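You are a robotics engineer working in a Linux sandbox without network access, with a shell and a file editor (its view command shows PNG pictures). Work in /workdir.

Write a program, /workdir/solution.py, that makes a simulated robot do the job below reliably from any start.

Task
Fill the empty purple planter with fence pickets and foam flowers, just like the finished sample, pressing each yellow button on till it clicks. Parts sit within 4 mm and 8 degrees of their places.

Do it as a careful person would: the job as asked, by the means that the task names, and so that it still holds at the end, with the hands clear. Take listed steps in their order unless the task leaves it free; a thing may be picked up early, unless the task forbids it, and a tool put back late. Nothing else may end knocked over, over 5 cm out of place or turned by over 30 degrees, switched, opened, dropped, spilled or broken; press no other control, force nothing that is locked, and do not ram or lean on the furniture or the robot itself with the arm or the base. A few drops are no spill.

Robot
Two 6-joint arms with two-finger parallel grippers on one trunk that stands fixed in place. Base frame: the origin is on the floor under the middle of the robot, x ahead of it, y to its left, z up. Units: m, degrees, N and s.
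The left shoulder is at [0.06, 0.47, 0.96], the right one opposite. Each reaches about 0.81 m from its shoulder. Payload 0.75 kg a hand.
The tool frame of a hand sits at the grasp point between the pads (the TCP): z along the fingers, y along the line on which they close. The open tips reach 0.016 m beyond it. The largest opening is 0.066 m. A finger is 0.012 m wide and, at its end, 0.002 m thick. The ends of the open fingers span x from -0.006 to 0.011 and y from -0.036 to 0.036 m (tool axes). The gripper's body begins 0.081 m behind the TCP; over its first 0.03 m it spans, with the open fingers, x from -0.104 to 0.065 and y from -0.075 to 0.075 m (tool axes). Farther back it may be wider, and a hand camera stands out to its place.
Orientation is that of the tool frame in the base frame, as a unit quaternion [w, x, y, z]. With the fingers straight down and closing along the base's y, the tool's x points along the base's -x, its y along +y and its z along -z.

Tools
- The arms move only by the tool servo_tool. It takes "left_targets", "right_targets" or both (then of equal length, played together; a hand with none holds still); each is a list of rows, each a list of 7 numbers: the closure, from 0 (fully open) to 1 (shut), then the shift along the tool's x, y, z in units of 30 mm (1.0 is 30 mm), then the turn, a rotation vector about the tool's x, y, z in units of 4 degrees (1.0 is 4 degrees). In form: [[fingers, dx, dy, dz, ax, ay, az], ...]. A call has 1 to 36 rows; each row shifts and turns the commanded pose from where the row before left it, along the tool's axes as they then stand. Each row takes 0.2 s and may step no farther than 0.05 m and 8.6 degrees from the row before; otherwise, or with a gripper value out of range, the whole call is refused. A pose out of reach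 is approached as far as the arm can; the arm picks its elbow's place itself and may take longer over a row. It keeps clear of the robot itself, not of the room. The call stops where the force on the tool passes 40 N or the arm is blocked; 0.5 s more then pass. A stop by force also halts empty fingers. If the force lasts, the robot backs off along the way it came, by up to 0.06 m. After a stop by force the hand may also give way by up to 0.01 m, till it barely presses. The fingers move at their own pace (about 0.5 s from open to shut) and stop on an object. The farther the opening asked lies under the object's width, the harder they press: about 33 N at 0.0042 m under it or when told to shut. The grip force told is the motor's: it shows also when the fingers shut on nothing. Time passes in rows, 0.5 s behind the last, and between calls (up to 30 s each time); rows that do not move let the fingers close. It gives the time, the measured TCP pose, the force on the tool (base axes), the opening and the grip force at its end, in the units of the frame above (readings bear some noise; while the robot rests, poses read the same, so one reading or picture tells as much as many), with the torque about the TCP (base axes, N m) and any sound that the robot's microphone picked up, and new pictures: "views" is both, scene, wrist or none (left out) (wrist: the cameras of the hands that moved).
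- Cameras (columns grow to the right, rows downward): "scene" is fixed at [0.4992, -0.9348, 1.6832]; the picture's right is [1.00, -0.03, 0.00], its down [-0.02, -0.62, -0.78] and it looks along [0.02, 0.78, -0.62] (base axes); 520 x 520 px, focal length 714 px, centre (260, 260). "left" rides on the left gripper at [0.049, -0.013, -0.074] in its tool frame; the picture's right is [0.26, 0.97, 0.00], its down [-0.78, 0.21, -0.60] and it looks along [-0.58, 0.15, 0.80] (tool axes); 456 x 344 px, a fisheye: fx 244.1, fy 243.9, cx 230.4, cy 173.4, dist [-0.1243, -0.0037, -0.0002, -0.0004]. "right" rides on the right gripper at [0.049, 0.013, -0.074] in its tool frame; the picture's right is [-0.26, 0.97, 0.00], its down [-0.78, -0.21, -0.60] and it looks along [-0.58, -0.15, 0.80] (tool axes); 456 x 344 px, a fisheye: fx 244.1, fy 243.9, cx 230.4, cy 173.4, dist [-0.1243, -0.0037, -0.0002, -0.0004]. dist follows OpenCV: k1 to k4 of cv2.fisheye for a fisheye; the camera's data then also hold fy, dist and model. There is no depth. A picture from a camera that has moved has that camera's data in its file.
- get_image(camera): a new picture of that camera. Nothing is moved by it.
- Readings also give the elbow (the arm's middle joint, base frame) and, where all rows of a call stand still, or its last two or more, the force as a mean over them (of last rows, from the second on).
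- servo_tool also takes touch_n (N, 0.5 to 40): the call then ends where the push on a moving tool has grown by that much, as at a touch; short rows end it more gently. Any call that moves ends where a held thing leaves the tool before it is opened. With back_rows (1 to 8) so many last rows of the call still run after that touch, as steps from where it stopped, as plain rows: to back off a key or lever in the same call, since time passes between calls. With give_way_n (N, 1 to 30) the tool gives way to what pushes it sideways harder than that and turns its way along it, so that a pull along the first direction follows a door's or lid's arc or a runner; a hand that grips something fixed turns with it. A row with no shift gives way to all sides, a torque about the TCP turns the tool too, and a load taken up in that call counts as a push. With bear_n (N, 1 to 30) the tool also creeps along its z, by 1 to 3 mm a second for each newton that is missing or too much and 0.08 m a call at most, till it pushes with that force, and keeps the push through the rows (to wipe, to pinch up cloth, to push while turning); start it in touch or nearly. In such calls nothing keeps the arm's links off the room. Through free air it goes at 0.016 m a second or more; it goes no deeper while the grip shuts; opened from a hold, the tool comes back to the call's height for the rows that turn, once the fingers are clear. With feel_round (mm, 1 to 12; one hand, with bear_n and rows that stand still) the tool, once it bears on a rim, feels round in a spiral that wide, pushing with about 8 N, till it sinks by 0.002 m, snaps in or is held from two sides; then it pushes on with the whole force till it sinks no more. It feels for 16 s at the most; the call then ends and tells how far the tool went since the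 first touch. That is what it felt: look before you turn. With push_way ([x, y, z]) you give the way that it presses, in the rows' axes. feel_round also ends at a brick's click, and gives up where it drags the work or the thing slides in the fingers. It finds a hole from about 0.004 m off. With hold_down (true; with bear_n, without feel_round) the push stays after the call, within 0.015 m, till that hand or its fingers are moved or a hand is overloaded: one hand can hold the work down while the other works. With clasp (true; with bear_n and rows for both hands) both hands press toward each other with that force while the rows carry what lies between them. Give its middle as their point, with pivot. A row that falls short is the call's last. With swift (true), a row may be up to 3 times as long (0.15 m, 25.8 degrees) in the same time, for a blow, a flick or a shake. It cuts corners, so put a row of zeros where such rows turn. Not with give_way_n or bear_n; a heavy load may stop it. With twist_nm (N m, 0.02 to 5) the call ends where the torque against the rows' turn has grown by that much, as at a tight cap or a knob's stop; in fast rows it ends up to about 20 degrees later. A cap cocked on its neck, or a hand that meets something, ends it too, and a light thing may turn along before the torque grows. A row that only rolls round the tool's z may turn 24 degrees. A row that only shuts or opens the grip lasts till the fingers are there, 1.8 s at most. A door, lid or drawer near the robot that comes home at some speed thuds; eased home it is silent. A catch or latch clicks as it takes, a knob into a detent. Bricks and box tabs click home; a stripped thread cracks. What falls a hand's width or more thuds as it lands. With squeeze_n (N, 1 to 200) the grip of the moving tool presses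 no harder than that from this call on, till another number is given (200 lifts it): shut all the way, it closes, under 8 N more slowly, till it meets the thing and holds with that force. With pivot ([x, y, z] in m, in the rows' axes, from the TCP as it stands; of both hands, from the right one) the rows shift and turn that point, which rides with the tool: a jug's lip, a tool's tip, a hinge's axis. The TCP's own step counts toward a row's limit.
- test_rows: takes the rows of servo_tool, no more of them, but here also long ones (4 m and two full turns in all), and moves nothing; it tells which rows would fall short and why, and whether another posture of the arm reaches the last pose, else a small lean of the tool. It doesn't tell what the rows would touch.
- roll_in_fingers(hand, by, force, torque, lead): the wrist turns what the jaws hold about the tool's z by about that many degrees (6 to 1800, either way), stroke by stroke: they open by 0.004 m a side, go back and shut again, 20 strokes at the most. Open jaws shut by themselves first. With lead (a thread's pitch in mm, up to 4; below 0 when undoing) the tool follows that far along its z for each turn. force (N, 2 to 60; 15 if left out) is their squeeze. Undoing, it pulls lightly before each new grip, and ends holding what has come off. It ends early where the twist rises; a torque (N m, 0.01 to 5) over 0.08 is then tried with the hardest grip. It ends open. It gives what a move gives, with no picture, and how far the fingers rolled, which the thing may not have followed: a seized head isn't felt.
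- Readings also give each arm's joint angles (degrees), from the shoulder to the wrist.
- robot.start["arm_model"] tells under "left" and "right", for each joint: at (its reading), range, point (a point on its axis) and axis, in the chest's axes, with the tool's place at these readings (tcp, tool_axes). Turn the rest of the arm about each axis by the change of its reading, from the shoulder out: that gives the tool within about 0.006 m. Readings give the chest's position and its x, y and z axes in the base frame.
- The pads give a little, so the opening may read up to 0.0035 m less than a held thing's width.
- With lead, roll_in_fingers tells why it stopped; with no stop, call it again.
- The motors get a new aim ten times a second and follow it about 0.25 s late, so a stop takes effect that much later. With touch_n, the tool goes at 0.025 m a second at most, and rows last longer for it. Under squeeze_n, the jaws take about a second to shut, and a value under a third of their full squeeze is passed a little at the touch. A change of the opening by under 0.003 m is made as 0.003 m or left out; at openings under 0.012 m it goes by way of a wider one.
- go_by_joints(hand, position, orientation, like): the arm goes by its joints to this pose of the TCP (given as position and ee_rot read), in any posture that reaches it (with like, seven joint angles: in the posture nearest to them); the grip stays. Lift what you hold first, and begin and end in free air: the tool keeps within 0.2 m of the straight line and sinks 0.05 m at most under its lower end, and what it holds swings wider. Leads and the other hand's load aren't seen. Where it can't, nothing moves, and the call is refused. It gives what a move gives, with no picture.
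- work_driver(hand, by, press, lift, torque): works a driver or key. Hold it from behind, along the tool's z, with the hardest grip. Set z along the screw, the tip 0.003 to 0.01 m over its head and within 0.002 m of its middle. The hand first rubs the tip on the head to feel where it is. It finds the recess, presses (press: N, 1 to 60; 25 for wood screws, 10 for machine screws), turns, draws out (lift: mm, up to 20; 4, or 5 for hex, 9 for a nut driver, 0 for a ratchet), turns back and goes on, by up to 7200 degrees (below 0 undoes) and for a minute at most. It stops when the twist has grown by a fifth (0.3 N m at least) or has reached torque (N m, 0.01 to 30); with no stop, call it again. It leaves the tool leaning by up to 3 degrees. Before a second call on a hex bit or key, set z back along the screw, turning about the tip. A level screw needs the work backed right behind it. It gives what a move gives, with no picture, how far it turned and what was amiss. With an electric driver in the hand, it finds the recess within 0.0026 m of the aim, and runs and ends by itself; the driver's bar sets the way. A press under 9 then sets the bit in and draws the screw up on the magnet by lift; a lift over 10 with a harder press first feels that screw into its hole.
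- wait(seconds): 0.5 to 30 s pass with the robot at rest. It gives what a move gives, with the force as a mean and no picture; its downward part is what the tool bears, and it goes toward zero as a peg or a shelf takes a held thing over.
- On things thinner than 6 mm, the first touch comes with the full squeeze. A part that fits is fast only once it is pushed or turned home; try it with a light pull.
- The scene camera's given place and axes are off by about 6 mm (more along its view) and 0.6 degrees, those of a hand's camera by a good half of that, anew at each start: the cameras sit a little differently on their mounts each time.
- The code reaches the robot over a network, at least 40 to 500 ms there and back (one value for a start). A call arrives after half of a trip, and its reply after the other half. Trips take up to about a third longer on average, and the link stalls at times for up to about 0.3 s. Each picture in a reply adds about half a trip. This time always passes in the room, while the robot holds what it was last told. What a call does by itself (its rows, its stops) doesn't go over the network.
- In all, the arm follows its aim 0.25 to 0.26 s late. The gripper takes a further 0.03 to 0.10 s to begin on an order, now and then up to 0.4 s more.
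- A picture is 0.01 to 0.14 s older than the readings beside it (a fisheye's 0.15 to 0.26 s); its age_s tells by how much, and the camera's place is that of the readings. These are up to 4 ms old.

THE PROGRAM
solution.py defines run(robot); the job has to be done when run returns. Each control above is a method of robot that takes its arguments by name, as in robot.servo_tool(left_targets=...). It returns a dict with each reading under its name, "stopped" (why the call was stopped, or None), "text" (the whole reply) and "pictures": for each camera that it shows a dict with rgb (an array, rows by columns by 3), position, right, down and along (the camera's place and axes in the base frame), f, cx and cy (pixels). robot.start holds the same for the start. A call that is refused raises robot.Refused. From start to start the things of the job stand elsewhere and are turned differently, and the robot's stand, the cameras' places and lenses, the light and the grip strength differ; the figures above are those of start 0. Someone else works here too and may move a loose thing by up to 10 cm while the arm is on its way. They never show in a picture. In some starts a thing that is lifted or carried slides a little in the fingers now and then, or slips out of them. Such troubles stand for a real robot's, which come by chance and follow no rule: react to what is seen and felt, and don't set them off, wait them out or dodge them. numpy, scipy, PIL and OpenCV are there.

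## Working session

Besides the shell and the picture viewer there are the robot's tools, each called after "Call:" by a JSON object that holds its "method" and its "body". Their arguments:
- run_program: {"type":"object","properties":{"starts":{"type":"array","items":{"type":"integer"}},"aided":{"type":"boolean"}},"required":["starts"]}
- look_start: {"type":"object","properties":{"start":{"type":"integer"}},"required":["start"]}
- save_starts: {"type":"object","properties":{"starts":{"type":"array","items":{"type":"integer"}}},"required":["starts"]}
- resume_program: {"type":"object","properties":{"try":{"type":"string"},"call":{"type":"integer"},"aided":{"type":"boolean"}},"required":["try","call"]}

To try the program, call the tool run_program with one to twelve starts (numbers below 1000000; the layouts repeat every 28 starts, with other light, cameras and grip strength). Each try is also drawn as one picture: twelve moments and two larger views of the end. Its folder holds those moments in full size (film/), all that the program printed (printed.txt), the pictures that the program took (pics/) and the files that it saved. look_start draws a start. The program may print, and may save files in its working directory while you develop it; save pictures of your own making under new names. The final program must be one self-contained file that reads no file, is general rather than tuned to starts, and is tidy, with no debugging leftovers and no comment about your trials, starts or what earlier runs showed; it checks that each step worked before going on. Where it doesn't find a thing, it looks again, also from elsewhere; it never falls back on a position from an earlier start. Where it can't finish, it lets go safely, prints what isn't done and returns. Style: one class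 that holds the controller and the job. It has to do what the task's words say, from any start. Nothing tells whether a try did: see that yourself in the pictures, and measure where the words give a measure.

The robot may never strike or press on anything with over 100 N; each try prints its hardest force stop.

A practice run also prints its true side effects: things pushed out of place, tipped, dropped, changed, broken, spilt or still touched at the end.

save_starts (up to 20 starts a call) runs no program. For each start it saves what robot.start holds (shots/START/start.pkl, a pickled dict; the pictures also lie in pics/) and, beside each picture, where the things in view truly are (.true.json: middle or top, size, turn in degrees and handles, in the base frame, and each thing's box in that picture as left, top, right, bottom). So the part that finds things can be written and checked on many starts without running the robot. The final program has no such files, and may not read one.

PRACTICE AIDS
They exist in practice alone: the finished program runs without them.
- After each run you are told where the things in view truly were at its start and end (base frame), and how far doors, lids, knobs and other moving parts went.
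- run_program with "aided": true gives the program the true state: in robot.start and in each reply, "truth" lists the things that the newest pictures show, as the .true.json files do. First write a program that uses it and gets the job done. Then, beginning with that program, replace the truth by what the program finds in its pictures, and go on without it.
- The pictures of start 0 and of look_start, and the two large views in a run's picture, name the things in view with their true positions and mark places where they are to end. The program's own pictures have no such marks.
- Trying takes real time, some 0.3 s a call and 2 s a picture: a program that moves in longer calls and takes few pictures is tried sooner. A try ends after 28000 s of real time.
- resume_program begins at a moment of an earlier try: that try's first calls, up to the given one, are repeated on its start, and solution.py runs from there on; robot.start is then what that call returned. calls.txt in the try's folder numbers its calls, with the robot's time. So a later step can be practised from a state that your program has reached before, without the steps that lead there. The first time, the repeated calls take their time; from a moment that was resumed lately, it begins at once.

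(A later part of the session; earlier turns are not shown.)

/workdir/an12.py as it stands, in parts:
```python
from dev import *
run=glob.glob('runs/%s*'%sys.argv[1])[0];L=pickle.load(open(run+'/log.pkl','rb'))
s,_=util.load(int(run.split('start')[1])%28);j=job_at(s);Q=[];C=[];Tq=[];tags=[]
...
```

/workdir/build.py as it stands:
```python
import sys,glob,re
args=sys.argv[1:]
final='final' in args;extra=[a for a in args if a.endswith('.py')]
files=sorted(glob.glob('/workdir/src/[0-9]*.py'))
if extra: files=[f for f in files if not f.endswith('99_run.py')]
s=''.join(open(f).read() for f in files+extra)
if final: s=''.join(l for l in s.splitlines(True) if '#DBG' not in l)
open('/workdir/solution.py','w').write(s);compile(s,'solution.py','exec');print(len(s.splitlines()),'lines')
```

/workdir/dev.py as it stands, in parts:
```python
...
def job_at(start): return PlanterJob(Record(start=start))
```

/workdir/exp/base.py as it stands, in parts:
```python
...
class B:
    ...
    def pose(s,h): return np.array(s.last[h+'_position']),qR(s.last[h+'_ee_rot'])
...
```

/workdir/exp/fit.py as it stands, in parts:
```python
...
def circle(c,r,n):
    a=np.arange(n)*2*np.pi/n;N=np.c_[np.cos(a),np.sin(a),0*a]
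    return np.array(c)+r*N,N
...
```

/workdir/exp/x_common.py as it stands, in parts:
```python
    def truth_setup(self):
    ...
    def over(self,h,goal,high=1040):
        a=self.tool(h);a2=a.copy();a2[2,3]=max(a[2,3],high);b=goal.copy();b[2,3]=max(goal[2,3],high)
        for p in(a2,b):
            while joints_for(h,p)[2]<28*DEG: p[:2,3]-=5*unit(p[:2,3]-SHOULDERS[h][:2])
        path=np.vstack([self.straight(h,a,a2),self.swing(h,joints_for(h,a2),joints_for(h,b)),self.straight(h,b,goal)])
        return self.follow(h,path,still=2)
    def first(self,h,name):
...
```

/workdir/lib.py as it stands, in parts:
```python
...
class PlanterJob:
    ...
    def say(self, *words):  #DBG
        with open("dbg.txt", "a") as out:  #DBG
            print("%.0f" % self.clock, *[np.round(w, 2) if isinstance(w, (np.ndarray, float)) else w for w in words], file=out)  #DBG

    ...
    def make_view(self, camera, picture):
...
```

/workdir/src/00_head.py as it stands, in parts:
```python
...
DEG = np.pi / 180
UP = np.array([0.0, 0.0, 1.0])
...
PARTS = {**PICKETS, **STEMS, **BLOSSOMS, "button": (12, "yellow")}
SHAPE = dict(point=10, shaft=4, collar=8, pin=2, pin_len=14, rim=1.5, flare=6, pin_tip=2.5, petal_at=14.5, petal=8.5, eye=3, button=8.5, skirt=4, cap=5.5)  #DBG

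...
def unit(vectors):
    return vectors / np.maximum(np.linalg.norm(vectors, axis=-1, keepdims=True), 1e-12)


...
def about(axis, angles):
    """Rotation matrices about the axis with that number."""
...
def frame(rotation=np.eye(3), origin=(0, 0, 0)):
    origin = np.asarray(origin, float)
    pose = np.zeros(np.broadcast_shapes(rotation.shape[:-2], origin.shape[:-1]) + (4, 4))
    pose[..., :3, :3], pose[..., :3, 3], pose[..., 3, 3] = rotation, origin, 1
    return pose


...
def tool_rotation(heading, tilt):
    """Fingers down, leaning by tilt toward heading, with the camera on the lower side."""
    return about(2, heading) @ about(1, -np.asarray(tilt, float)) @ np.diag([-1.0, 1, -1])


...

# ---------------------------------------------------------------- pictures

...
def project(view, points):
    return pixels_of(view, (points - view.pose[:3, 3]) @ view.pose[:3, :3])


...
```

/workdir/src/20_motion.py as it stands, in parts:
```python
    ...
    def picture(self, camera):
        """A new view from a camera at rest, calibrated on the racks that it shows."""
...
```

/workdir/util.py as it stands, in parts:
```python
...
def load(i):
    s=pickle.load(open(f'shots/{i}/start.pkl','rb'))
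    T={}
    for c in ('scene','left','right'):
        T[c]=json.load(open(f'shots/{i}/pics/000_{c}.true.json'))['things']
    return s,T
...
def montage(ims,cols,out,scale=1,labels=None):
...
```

```bash
cd /workdir; cat runs/012*/dbg.txt
```

```text
4 pose
12 0 1.6/-2.2 1.6/-2.4 2.1/-1.3 0.7/0.3 0.1/1.0   down 2.3/-0.1 0.8/-6.0 0.9/-6.2
23 0 1.4/0.4 0.7/-0.4 0.6/-0.7 1.3/-0.7 1.5/-0.6 1.3/3.0 1.1/2.0 0.3/0.2   down 0.3/-0.6 1.3/-1.3 0.2/-6.3
27 0.5 0.2/0.1   down 1.3/-3.0 2.0/-5.1 0.3/-6.0
37 0.5 0.8/0.6 0.8/-0.5 1.0/-0.7 1.0/1.5 0.5/0.8 0.5/0.1 0.2/-0.3   down 0.9/-0.1 1.2/-2.9 0.3/-6.0
46 0.8 1.8/2.1 0.4/-0.7 0.9/-1.0 0.8/-1.2 1.1/-1.0 0.3/0.4   down 1.1/-1.2 1.0/-4.5 0.8/-4.9
56 0.8 1.0/1.8 0.6/-0.8 0.3/-1.1 0.2/-1.3 1.1/-0.4 0.6/-0.3 0.3/-0.4   down 0.3/-0.9 0.9/-5.1 1.0/-5.3
60 pose
65 0 2.1/3.3 0.2/-0.5   down 1.1/-3.2 1.4/-2.2 1.8/-2.0
79 0 0.7/5.1 0.5/-1.0 1.3/-2.4 1.8/0.1 1.0/1.4 0.6/-0.8 0.5/-1.0 0.5/-1.0 0.3/2.1 0.1/2.2 1.3/2.6   down 0.8/-0.6 0.9/-3.2 1.3/-8.4
84 0.5 0.3/5.3 0.1/-1.0   down 0.4/-3.9 0.4/-4.4 0.9/-6.8
97 0.5 1.2/-0.8 1.0/-1.1 1.2/-0.5 1.3/-0.3 0.6/1.5 0.5/1.7 0.4/0.4 0.5/0.5 0.4/0.5 0.3/0.4   down 0.7/-2.0 0.6/-3.1 0.7/-5.1
111 0.8 2.4/4.1 1.9/2.3 1.1/-1.7 0.7/-2.0 0.8/0.7 1.0/-1.6 1.4/1.8 1.3/1.9 1.3/1.6 1.0/0.9 0.6/0.1   down 1.9/-4.0 0.5/-3.7 0.8/-5.5
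124 0.8 1.3/4.0 1.1/-0.5 1.8/0.1 1.7/0.2 1.4/0.1 1.6/-0.2 1.2/0.7 0.5/1.0 0.5/0.7 0.5/0.5 1.8/-1.4   down 1.7/-1.3 0.6/-4.4 1.1/-5.8
129 pose
142 0 1.2/-0.1 1.5/-2.9 2.3/-2.7 0.7/1.7 1.1/2.0 0.7/-0.0 0.9/-0.3 0.7/-0.2 0.7/-0.1 0.6/-0.1 0.4/0.0   down 0.4/0.0 2.5/-1.3 0.5/-6.3
156 0 1.4/1.8 0.6/-1.0 0.5/-1.4 1.4/-1.6 0.9/1.4 0.8/0.9 0.5/0.1 0.7/-1.0 0.6/-1.0 1.0/-0.9 0.2/0.6   down 0.5/0.8 1.9/-2.0 1.0/-6.6
167 0.5 1.0/0.5 1.4/-0.3 0.6/-1.7 1.5/-1.1 0.4/0.7 0.5/0.3 0.6/0.3 0.2/-0.4   down 0.6/-1.1 1.5/-1.4 1.0/-5.5
176 0.5 1.8/0.2 1.7/-0.7 1.0/-0.6 1.2/-0.7 0.6/0.1 0.2/0.3   down 0.3/-0.2 0.6/-3.5 1.1/-5.2
189 0.8 1.3/1.4 0.6/-0.2 0.6/-0.7 0.5/-0.7 0.6/-0.6 0.6/0.2 0.4/0.3 0.5/1.2 0.4/0.9 1.0/0.8 1.5/0.3   down 0.8/-0.9 1.1/-4.0 1.0/-5.2
196 0.8 1.1/1.4 0.5/-0.3 0.2/-1.0   down 0.4/-1.2 0.9/-4.2 0.5/-6.9
203 pose
216 0 1.6/0.8 2.0/-1.8 1.0/-2.4 0.4/-0.5 0.4/0.1 0.5/0.9 0.5/-0.1 0.7/0.0 0.9/0.0 0.2/0.0   down 0.4/-0.1 2.2/-0.8 1.0/-5.3
229 0 0.6/0.9 1.0/-1.2 1.6/-1.7 0.8/-0.7 0.4/0.5 0.6/-0.4 1.0/0.4 1.2/0.5 1.1/0.4 1.0/0.3 1.0/0.4   down 0.8/0.1 0.4/-2.7 0.6/-4.9
235 0.5 1.3/2.4 0.3/-0.7   down 0.4/-1.7 0.6/-3.7 0.7/-5.9
244 0.5 1.4/2.0 0.6/-1.4 1.6/-1.0 0.9/0.3 1.3/0.1 0.2/0.2   down 0.3/0.1 0.7/-3.7 1.0/-4.9
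253 0.8 1.5/0.6 0.5/-0.8 1.0/-2.0 1.2/-1.1 0.7/0.8 0.3/-0.3   down 0.4/-2.4 1.4/-4.0 0.4/-5.6
258 0.8 1.2/3.3 0.2/-0.8   down 0.5/-2.8 0.5/-4.6 1.4/-4.8
```

```bash
cd /workdir; cat exp/x1.py; grep -v "track\|settle" runs/009*/dbg.txt | cut -c1-200 | head -50; python3 -c "
import json;print(json.load(open('shots/4/pics/000_scene.true.json'))if 0 else open('shots/4/pics/000_scene.true.json').read()[:900])"
```

```text
def transfer(j,h,part,target,tilt,below,heading_pick,heading_place,width,feel=True,off=(0,0)):
    L=PARTS[part.kind][0]
    def G(P,heading):
        if part.kind in PICKETS: a=min(np.array((0,np.pi))+(width>10)*np.pi/2,key=lambda a:-np.cos(yaw_of(P)+a-heading))
        else: a=heading-yaw_of(P)
        R=tool_rotation(a,tilt*DEG);return frame(R,np.array([0,0,L-below])-R@[PAD_X,0,9])
    g=G(j.pose_of(part),heading_pick)
    j.arms[h].closure=1-(width+14)/66
    pre=lambda:shifted(j.pose_of(part)@g,(0,0,below+12))
    j.say('=====',part.kind,'q',joints_for(h,pre())/DEG)
    j.over(h,pre());v=j.picture(h);j.refit(v,part,spread((.7,.7,.3),(3,3,3)))
    j.settle(h,pre());v=j.picture(h);j.refit(v,part,spread((.7,.7,.3),(3,3,3)))
    goal=j.pose_of(part)@g
    j.glide(h,goal,10,still=1);j.settle(h,goal);v=j.picture(h)
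    j.grip(h,0);j.say('opening',j.arms[h].opening,j.arms[h].force)
    j.set_pose(part,j.pose_of(part),h);j.say('inhand',twist_between(invert(g),part.pose)*np.r_[1,1,1,[1/DEG]*3]);part.pose=invert(g);part.sunk=0
    j.glide(h,shifted(j.tool(h),j.pose_of(part)[:3,2]*35),8,still=2);j.say('opening',j.arms[h].opening,j.arms[h].force)
    v=j.picture(h);j.truth(part.kind)
    rack=j.racks['planter']
    def aim(z):
        P=j.pose_of(rack)@frame(origin=(*np.add(target,off),z));return P@G(P,heading_place)@invert(g)@invert(part.pose)
    j.over(h,aim(15));j.say('q',j.arms[h].joints/DEG)
    for k in range(2):
        v=j.picture(h);f=j.refit(v,part,spread((3,1,1),(1,3,1),j.tool(h)[:3,:3]))
        j.glide(h,aim(6),8,still=1);j.settle(h,aim(6),part.pose[:3,3])
    v=j.picture(h);j.picture('scene');j.truth(part.kind.split()[1],'doll')
    foot=lambda:apply(invert(j.pose_of(rack)),j.pose_of(part)[:3,3])-(*target,0)
    j.say('foot',foot(),j.arms[h].force)
    for z in(3,1,-1,-3,-5):
        j.glide(h,aim(z),2,learn=False,still=2);j.say('foot',z,foot(),j.arms[h].force)
    v=j.picture(h);j.refit(v,part,spread((3,1,1),(1,3,1),j.tool(h)[:3,:3]))
    if foot()[2]>-2.5:
        way=j.tool(h)[:3,:3].T@[0,0,-1]
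        j.send(h,still=4,bear_n=5,feel_round=4,push_way=way.tolist());j.say('foot',foot(),j.arms[h].force,'cmd',twist_between(tool_pose(h,j.arms[h].joints),j.arms[h].command))
        v=j.picture(h);j.refit(v,part,spread((3,1,1),(1,3,1),j.tool(h)[:3,:3]))
    else:
        for z in(-10,-15,-20,-23,-26,-29):
            j.glide(h,aim(z),3,learn=False,still=2);j.say('foot',z,foot(),j.arms[h].force)
    v=j.picture(h);j.truth(part.kind.split()[1],'doll')
    j.grip(h,width+14);j.set_pose(part,j.pose_of(rack)@frame(origin=(*target,-24)),rack);part.sunk=24
    j.glide(h,shifted(j.tool(h),(0,0,below+15)),10,still=1);v=j.picture(h);j.refit(v,part,spread((.7,.7,3),(3,3,3)));j.truth(part.kind.split()[1],'doll')
def experiment(j):
    j.truth_setup();h='right'
    j.over('left',frame(tool_rotation(0,0),(300,480,1080)))
    j.first(h,'planter');j.first(h,'holder')
    transfer(j,h,j.parts[3],(22.5,24),20,22,np.pi/2,np.pi/2,4)
    transfer(j,h,j.parts[2],(67.5,24),20,22,0,0,20)
    transfer(j,h,j.parts[6],(0,-12),30,45,.5,.5,8)
    transfer(j,h,j.parts[5],(55,-12),0,5,.2,.2,4)
0 mount True [ 0.7  -0.2  -3.59 -0.01 -0.   -0.  ]
0 mount True [ 1.48 -2.39  0.02 -0.   -0.    0.  ]
7 refind [np.float64(1.0)] True
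14 offsets [-0.11  0.07 -0.27 -0.35  0.81 -2.02]
18 refind [np.float64(0.7272727272727273)] False
21 refind [np.float64(0.3434343434343434)] False
25 refind [np.float64(0.6585365853658537)] False
25 offsets [-0.03  0.07 -0.22 -0.47  0.82 -2.02]
25 ===== tall picket q [ 25.48  25.08  85.72  20.42  60.5  -81.  ]
32  fit tall picket 0.78 65 [-0.76  0.29 -0.01  1.72  0.41 -0.84]
36  fit tall picket 0.87 69 [ 0.03 -0.01  0.   -0.67 -0.02 -0.31]
44 opening 3.0 [14.4   6.97 -0.35]
44 inhand [ 0.67  1.04 -0.28 -0.08  0.19  0.47]
46 opening 3.0 [ 5.05  2.44 -5.47]
46   truth []
51 q [ 53.42  51.85  36.1   10.6   74.22 -30.8 ]
51  fit tall picket 0.45 85 [ 0.76 -0.01  0.51  3.27 -1.83  3.07]
57  fit tall picket 0.79 77 [ 0.11 -0.06 -0.28  0.93 -0.48 -0.55]
62   truth [('doll planter', [0.386, 0.08, 0.778], -95.0, 0, [0.76, 0.796]), ('short fence picket', [0.48, -0.158, 0.816], -83.0, 4, [0.766, 0.866]), ('tall fence picket', [0.408, 0.057, 0.867], -94.0
62 foot [-0.1   0.05 10.07] [20.2 27.   2.5]
65 foot 3 [ 0.8  -0.61  4.32] [-11.63 -15.68  -0.95]
66 foot 1 [-0.06 -0.   -0.47] [18.81 24.06  2.18]
68 foot -1 [-0.21 -0.02 -1.87] [18.66 25.06  1.45]
69 foot -3 [-0.13 -0.27 -5.61] [20.25 26.46  1.54]
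70 foot -5 [-0.52 -0.04 -5.27] [11.26 14.7  -0.62]
70  fit tall picket 0.88 78 [ 0.37  0.03 -0.24  0.1  -0.17 -0.11]
72 foot -10 [ -0.22  -0.43 -12.51] [-13.11 -16.66  -0.96]
73 foot -15 [ -0.     0.07 -17.58] [16.59 21.62  0.25]
74 foot -20 [ -0.26   0.55 -19.35] [17.49 22.99  1.03]
76 foot -23 [ -0.36   0.95 -22.27] [16.89 22.03  2.07]
77 foot -26 [ -0.67   1.62 -22.47] [ 1.03 -0.78  8.45]
79 foot -29 [ -3.28   1.41 -22.75] [ 9.05  9.49 12.82]
79   truth [('doll planter', [0.386, 0.08, 0.778], -95.0, 0, [0.76, 0.796]), ('short fence picket', [0.48, -0.158, 0.816], -83.0, 4, [0.766, 0.866]), ('tall fence picket', [0.409, 0.058, 0.835], -94.0
83  fit tall picket 0.48 60 [-1.21  0.58 -0.65  1.69  0.02 -4.47]
83   truth [('doll planter', [0.386, 0.08, 0.778], -95.0, 0, [0.76, 0.796]), ('short fence picket', [0.48, -0.158, 0.816], -83.0, 4, [0.766, 0.866]), ('tall fence picket', [0.409, 0.056, 0.835], -95.0
83 ===== short picket q [ 41.84  25.87  90.59 -19.28  45.19  46.61]
89  fit short picket 0.76 71 [-0.53 -0.06 -0.05  0.03 -0.69  0.82]
93  fit short picket 0.83 72 [-0.02  0.13 -0.03  0.1   0.05  0.25]
100 opening 18.9 [ 3.82  1.86 16.24]
100 inhand [ 3.05 -0.01  2.44 -0.07  0.59 -0.53]
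103 opening 18.9 [ 0.77 -0.01 -8.02]
103   truth []
108 q [ 60.22  47.18  50.   -18.2   74.7   71.4 ]
108  fit short picket 0.79 84 [ 3.79  0.07  0.58 -0.41 -3.78 -0.07]
113  fit short picket 0.78 81 [ 1.43 -0.39 -1.35 -0.54 -1.92  0.48]
119   truth [('doll planter', [0.386, 0.08, 0.778], -95.0, 0, [0.76, 0.796]), ('short fence picket', [0.408, 0.012, 0.854], -95.0, 2, [0.804, 0.904]), ('tall fence picket', [0.409, 0.056, 0.835], -95.
119 foot [-1.76  2.24  9.55] [-14.5 -22.6  -2.5]
121 foot 3 [ 0.95 -1.64  1.95] [15.97 24.85  0.2 ]
122 foot 1 [ 0.57 -1.57  1.84] [14.92 23.53  0.3 ]
124 foot -1 [-0.31  0.4   1.4 ] [11.02 17.77 12.18]
{"time_s": 0.0, "things": [{"name": "doll planter", "centre": [0.386, 0.08, 0.778], "size": [0.18, 0.07, 0.036], "yaw": -95.0, "tilt": 0, "foot_top_z": [0.76, 0.796], "box": [266, 247, 353, 319]}, {"name": "short fence picket", "centre": [0.481, -0.157, 0.816], "size": [0.02, 0.004, 0.1], "yaw": -83.0, "tilt": 4, "foot_top_z": [0.766, 0.866], "box": [191, 205, 198, 246]}, {"name": "tall fence picket", "centre": [0.485, -0.202, 0.828], "size": [0.02, 0.004, 0.125], "yaw": -83.0, "tilt": 4, "foot_top_z": [0.766, 0.891], "box": [176, 186, 184, 238]}, {"name": "tall fence picket", "centre": [0.469, -0.068, 0.828], "size": [0.02, 0.004, 0.125], "yaw": -83.0, "tilt": 4, "foot_top_z": [0.766, 0.891], "box": [220, 208, 229, 263]}, {"name": "short fence picket", "centre": [0.475, -0.113, 0.816], "size": [0.02, 0.004, 0.1], "yaw": -83.0, "tilt": 4, "foot_top_z": [0.766, 0.866], "box": [205, 213, 2
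```

```bash
cd /workdir; python3 - <<'E'
from dev import *
L=pickle.load(open(glob.glob('runs/009*')[0]+'/log.pkl','rb'))
print([(n,o['camera'][0],int(o['t'])) for n,o in enumerate(L) if 'view_pose' in o])
E
python3 show.py 009 140 300 cam=r n=12 c=4 o=0
```

```text
[(2, 'r', 6), (4, 'r', 10), (6, 'r', 14), (8, 'r', 17), (10, 'r', 20), (12, 'r', 25), (14, 'r', 31), (19, 'r', 36), (25, 'r', 42), (28, 'r', 46), (30, 'r', 51), (36, 'r', 56), (42, 'r', 62), (43, 's', 62), (49, 'r', 70), (56, 'r', 78), (59, 'r', 82), (61, 'r', 89), (65, 'r', 92), (71, 'r', 98), (74, 'r', 102), (76, 'r', 107), (82, 'r', 113), (88, 'r', 118), (89, 's', 118), (95, 'r', 127), (97, 'r', 144), (98, 'r', 144), (101, 'r', 149), (103, 'r', 154), (108, 'r', 159), (114, 'r', 165), (117, 'r', 169), (119, 'r', 175), (125, 'r', 181), (131, 'r', 186), (132, 's', 186), (138, 'r', 196), (145, 'r', 210), (148, 'r', 214), (150, 'r', 220), (155, 'r', 224), (161, 'r', 230), (164, 'r', 234), (166, 'r', 238), (172, 'r', 244), (178, 'r', 250), (179, 's', 250), (185, 'r', 258), (187, 'r', 278), (188, 'r', 278), (191, 'r', 282)]
12
```

View /workdir/v/a.png

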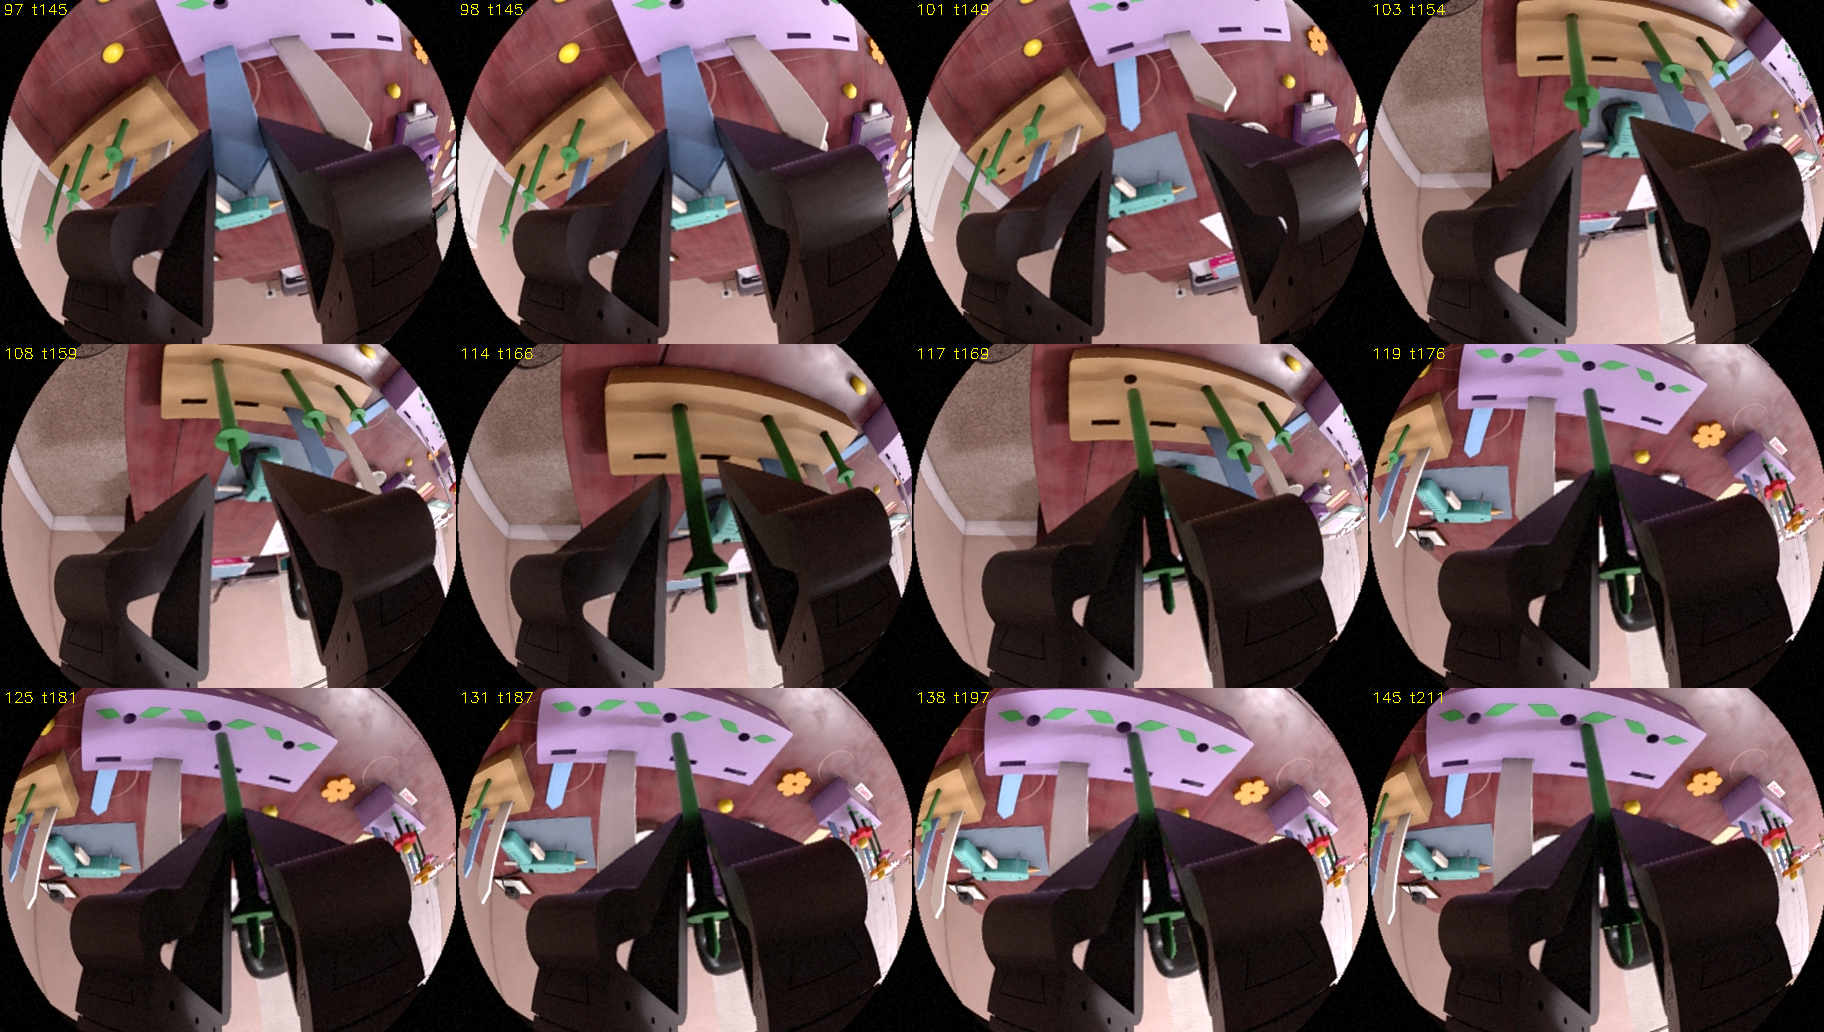

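```bash
cd /workdir; cat > zoom.py <<'E'
from dev import *
def view_of(o):
    c=o['camera'];p=o['pictures'][c]
    v=Record(camera=c,rgb=p['rgb'].astype(np.float32),maps={},focal=np.array([p['f'],p.get('fy',p['f'])]),centre=np.array([p['cx'],p['cy']]),dist=p.get('dist') if c!='scene' else None,pose=o['view_pose'])
    return v
def rectified(v,origin,ex,ey,xr,yr,s=10,gamma=.55,step=5):
    """picture on the plane origin+x*ex+y*ey, with ticks"""
    X,Y=np.meshgrid(np.arange(xr[0],xr[1],1/s),np.arange(yr[1],yr[0],-1/s))
    P=project(v,origin+X[...,None]*ex+Y[...,None]*ey).astype(np.float32)
    im=cv2.remap(v.rgb,P[...,0],P[...,1],cv2.INTER_CUBIC);im=(255*(np.clip(im[...,::-1],0,255)/255)**gamma).astype(np.uint8).copy()
    for x in range(int(np.ceil(xr[0]/step))*step,int(xr[1]),step):
        for y in range(int(np.ceil(yr[0]/step))*step,int(yr[1]),step):
            cv2.circle(im,(int((x-xr[0])*s),int((yr[1]-y)*s)),1,(0,255,255) if x and y else (0,0,255),-1)
            if x==int(np.ceil(xr[0]/step))*step: cv2.putText(im,str(y),(2,int((yr[1]-y)*s)),0,.4,(255,255,255))
    return im
def loadrun(n): return pickle.load(open(glob.glob('runs/%s*'%n)[0]+'/log.pkl','rb'))
E
python3 - <<'E'
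from zoom import *
L=loadrun('009');ims=[]
for n,kind in((114,'tall stem'),(117,'tall stem'),(108,'tall stem'),(161,'medium stem'),(164,'medium stem')):
    o=L[n];v=view_of(o);P=[p for k,p,s in o['parts'] if k==kind][0]
    ex=unit(np.cross(P[:3,2],v.pose[:3,3]-P[:3,3]))
    ims.append(rectified(v,P[:3,3],ex,P[:3,2],(-20,20),(-8,128),s=8))
cv2.imwrite('v/a.png',np.hstack(ims))
E
```

```text
(no output)
```

View /workdir/v/a.png

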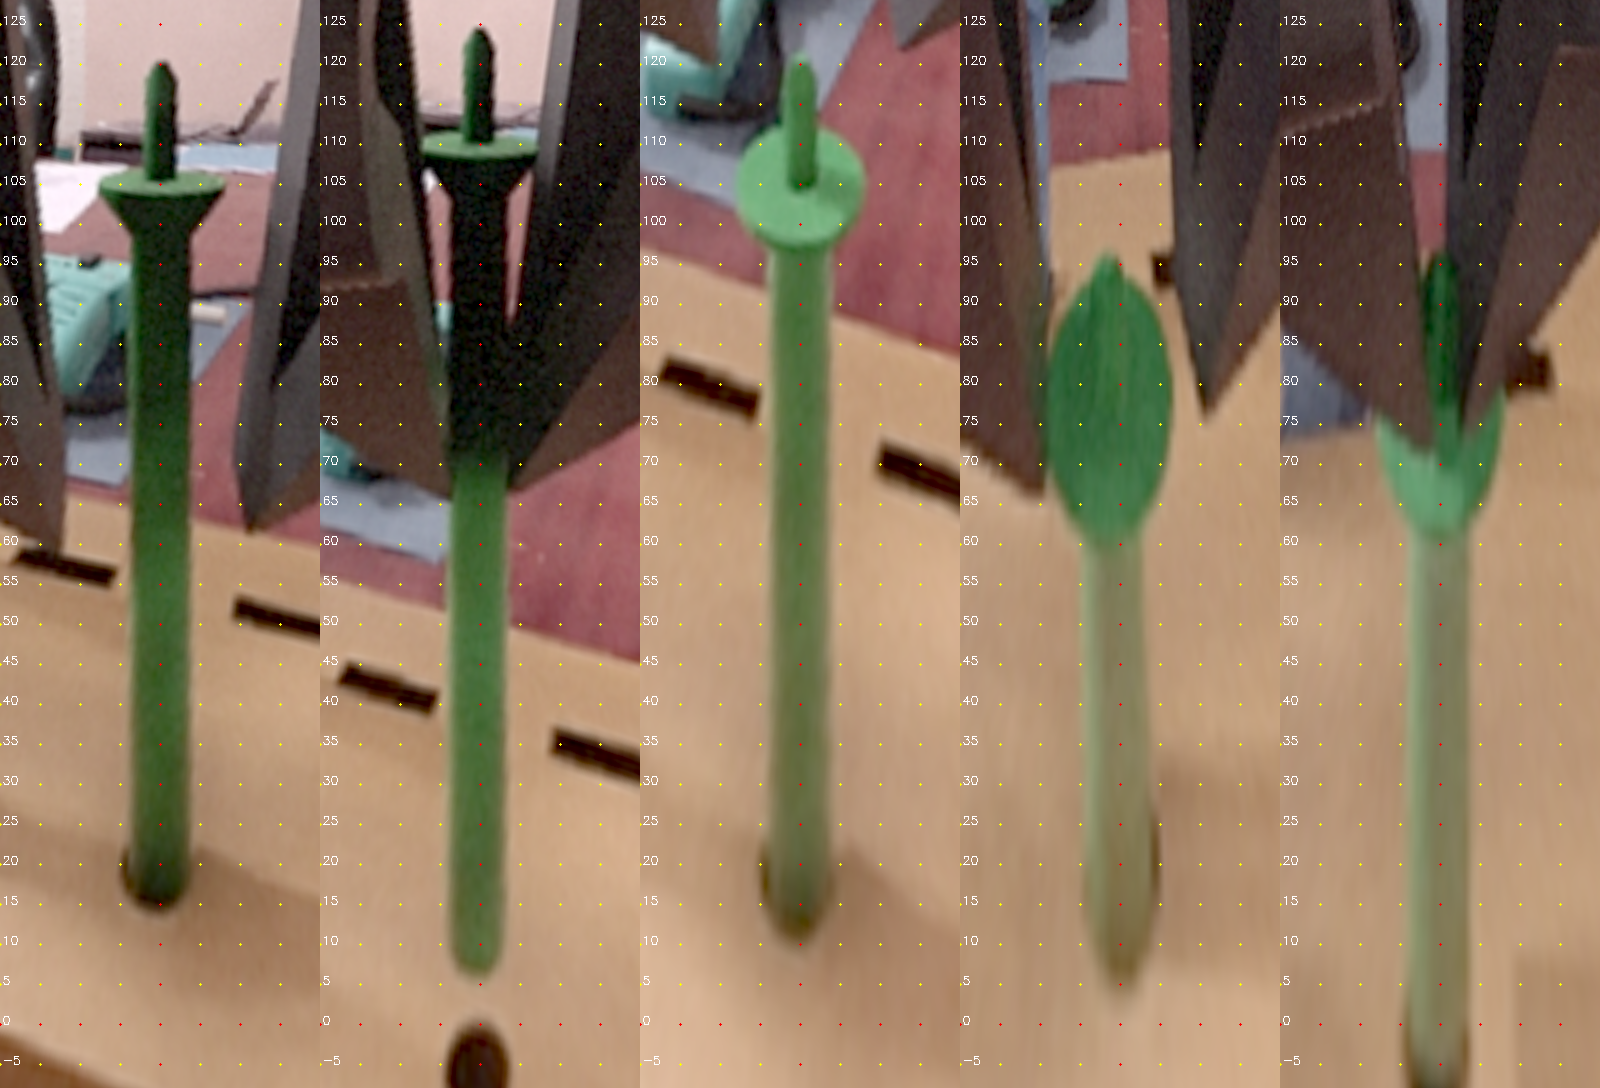

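```bash
cd /workdir; sed -i 's/pin_len=14, rim=1.5, flare=6, pin_tip=2.5/pin_len=15, rim=1, flare=6.5, pin_tip=3/' src/00_head.py
cat > exp/x4.py <<'E'
def experiment(j):
    j.truth_setup();h='left';j.KF=.6;j.trace=[]
    j.first(h,'planter')
    def peek(p,hd,t,back,z):
        R=tool_rotation(hd*DEG,t*DEG);g=frame(R,np.r_[p,z]-R@np.array([-.3,0,1])*back)
        j.over(h,g,max(g[2,3],960));j.picture(h)
    peek((281,80),-60,0,35,768);peek((281,80),-60,30,45,768)
    peek((311,-43),-60,0,25,768);peek((311,-43),-60,40,30,768)
    for hd,t,b in((-5,20,60),(-40,30,70),(30,30,70)): peek((430,400),hd,t,b,890)
    j.say(j.T['sample planter'],j.T['foam blossom'],j.T['flower button'])
E
python3 build.py exp/x_common.py exp/x4.py
```

```text
844 lines
```

Call:
{"method": "run_program", "body": {"starts": [4], "aided": true}}

```text
start 4: the program ran to its end; ended at 42 s after 20 calls; force stops 1, the hardest at 40 N; side effects: none; picture: runs/013_start4/film.png
truly, at the start (base frame, m): doll planter middle [0.386, 0.08, 0.778], turned -95.0 degrees; short fence picket middle [0.481, -0.157, 0.816], turned -83.0 degrees; tall fence picket middle [0.485, -0.202, 0.828], turned -83.0 degrees; tall fence picket middle [0.469, -0.068, 0.828], turned -83.0 degrees; short fence picket middle [0.475, -0.113, 0.816], turned -83.0 degrees; medium flower stem middle [0.439, -0.14, 0.81], turned -83.0 degrees; foam blossom middle [0.281, 0.08, 0.764], turned 162.0 degrees; tall flower stem middle [0.446, -0.194, 0.823], turned -83.0 degrees; foam blossom middle [0.438, 0.245, 0.764], turned 155.0 degrees; short flower stem middle [0.433, -0.085, 0.799], turned -83.0 degrees; foam blossom middle [0.239, 0.204, 0.764], turned 71.0 degrees; flower button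 middle [0.311, -0.043, 0.766], turned -44.0 degrees; flower button middle [0.499, 0.181, 0.766], turned 103.0 degrees; flower button middle [0.371, -0.066, 0.766], turned 89.0 degrees; stick holder middle [0.461, -0.137, 0.771], turned -83.0 degrees; sample planter middle [0.437, 0.4, 0.829], turned -97.0 degrees
truly, at the end (base frame, m): doll planter middle [0.386, 0.08, 0.778], turned -95.0 degrees; short fence picket middle [0.481, -0.157, 0.816], turned -83.0 degrees; tall fence picket middle [0.485, -0.202, 0.828], turned -83.0 degrees; tall fence picket middle [0.469, -0.068, 0.828], turned -83.0 degrees; short fence picket middle [0.475, -0.113, 0.816], turned -83.0 degrees; medium flower stem middle [0.439, -0.14, 0.81], turned -83.0 degrees; foam blossom middle [0.281, 0.08, 0.764], turned 162.0 degrees; tall flower stem middle [0.446, -0.194, 0.823], turned -83.0 degrees; foam blossom middle [0.438, 0.245, 0.764], turned 155.0 degrees; short flower stem middle [0.433, -0.085, 0.799], turned -83.0 degrees; foam blossom middle [0.239, 0.204, 0.764], turned 71.0 degrees; flower button middle [0.311, -0.043, 0.766], turned -44.0 degrees; flower button middle [0.499, 0.181, 0.766], turned 103.0 degrees; flower button middle [0.371, -0.066, 0.766], turned 89.0 degrees; sample planter middle [0.437, 0.4, 0.829], turned -97.0 degrees; foam strip middle [0.575, 0.41, 0.761], turned -87.0 degrees
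truly, parts that move: punch lever turns from 0 (shut) to 20 (open) degrees: -0 at the start, -0 to -0 on the way, -0 at the end; right desk drawer slides from 0 (shut) to 320 (open) mm: 0 at the start, 0 to 0 on the way, 0 at the end; glue gun trigger slides from 0 (shut) to 10 (open) mm: -0 at the start, -0 to -0 on the way, -0 at the end
```

```bash
cd /workdir; tail -1 runs/013*/dbg.txt | cut -c1-900; python3 show.py 013 0 300 cam=l n=12 c=4 o=0
```

```text
42 [{'name': 'sample planter', 'centre': [0.437, 0.4, 0.829], 'size': [0.18, 0.089, 0.137], 'yaw': -97.0, 'tilt': 0, 'foot_top_z': [0.76, 0.897]}] [{'name': 'foam blossom', 'centre': [0.281, 0.08, 0.764], 'size': [0.042, 0.046, 0.008], 'yaw': 162.0, 'tilt': 0, 'foot_top_z': [0.76, 0.768]}, {'name': 'foam blossom', 'centre': [0.438, 0.245, 0.764], 'size': [0.042, 0.046, 0.008], 'yaw': 155.0, 'tilt': 0, 'foot_top_z': [0.76, 0.768]}, {'name': 'foam blossom', 'centre': [0.239, 0.204, 0.764], 'size': [0.042, 0.046, 0.008], 'yaw': 71.0, 'tilt': 0, 'foot_top_z': [0.76, 0.768]}] [{'name': 'flower button', 'centre': [0.311, -0.043, 0.766], 'size': [0.017, 0.017, 0.012], 'yaw': -44.0, 'tilt': 0, 'foot_top_z': [0.76, 0.772]}, {'name': 'flower button', 'centre': [0.499, 0.181, 0.766], 'size': [0.017, 0.017, 0.012], 'yaw': 103.0, 'tilt': 0, 'foot_top_z': [0.76, 0.772]}, {'name': 'flower button', 'cen
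10
```

View /workdir/v/a.png

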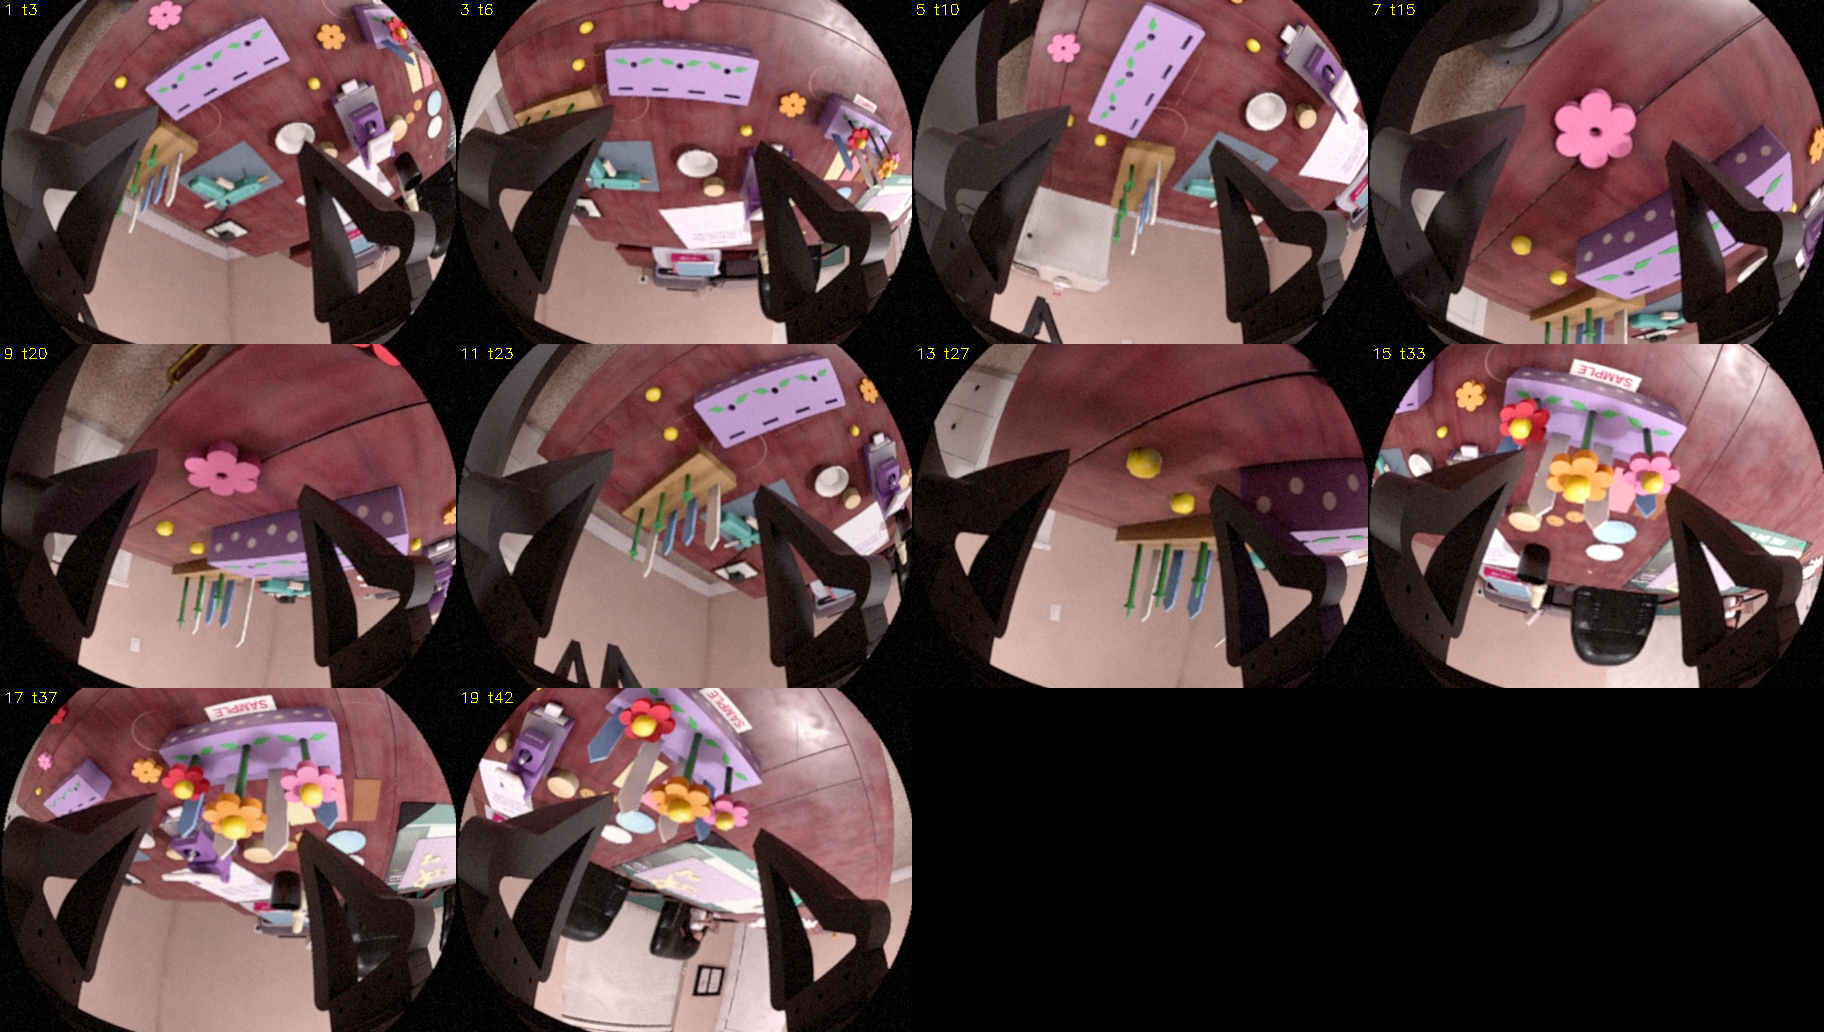

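```bash
cd /workdir; python3 - <<'E'
from zoom import *
L=loadrun('013');ims=[]
R=about(2,162*DEG)
for n in(7,9): ims.append(rectified(view_of(L[n]),np.array([281,80,768.]),R[:,0],R[:,1],(-30,30),(-30,30),s=8,gamma=.8))
v=view_of(L[13]);p=np.array([311,-43,766.]);ray=unit(p-v.pose[:3,3]);ex=unit(np.cross(ray,UP));print('button elevation',np.arcsin(-ray[2])/DEG)
ims.append(rectified(v,p,ex,np.cross(ex,ray),(-15,15),(-15,15),s=16,gamma=.8))
row2=[];R=about(2,-97*DEG);c=np.array([437,400,0.])
for n in(15,17):
    v=view_of(L[n]);row2.append(rectified(v,c+R@[0,-7,885.],R[:,0],R[:,1],(-30,30),(-35,25),s=8,gamma=.8))
v=view_of(L[15]);row2.append(rectified(v,c+R@[22.5,29,797.],R[:,0],UP,(-30,30),(50,110),s=8,gamma=.8))
cv2.imwrite('v/a.png',np.vstack([np.hstack(ims),np.hstack(row2)]))
E
```

```text
button elevation 25.827081764100225
```

View /workdir/v/a.png

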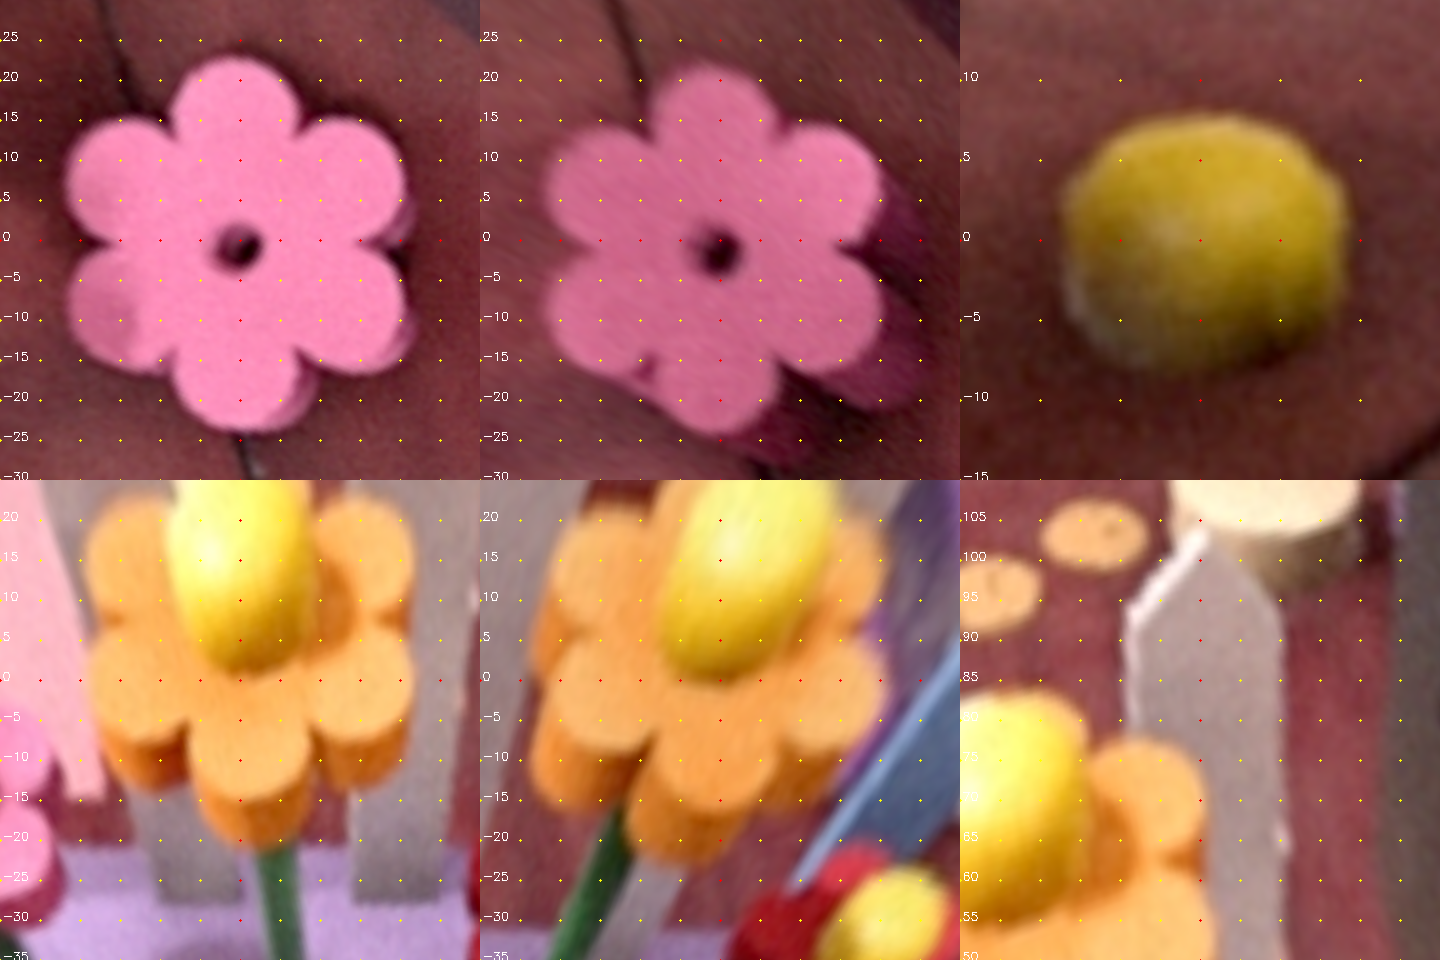

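```bash
cd /workdir; python3 - <<'E'
from zoom import *
L=loadrun('013')
for o in L:
    if o.get('stopped'): print(o['stopped'],o['left_joint angles'],o['left_force']);break
ims=[];names={}
for i in range(28):
    s,T=util.load(i);j=job_at(s);v=j.make_view('scene',s['pictures']['scene'])
    th=T['scene'] if isinstance(T['scene'],list) else T['scene']['things']
    for t in th: names.setdefault(t['name'],[]).append(t['centre'][:2]+[t['foot_top_z'][1]])
    im=rectified(v,np.array([0,0,760.]),np.array([1.,0,0]),np.array([0,1.,0]),(180,780),(-380,520),s=.42,gamma=.9,step=100)
    ims.append(im)
for k,a in names.items(): a=np.array(a);print(k,len(a),a.min(0),a.max(0))
util.montage(ims[:21],7,'v/a.png',labels=[str(i) for i in range(21)])
E
```

```text
stopped in row 14 (left hand): the force on the tool passed its limit at 40 N (the readings are from after the stop) (hand on the other arm); the commanded pose is now the measured one [58.8, 20.7, 0.0, 79.0, 3.2, 66.4, 6.5] [8.5, -12.0, 4.2]Traceback (most recent call last):
  File "<stdin>", line 9, in <module>
KeyError: 'foot_top_z'
```

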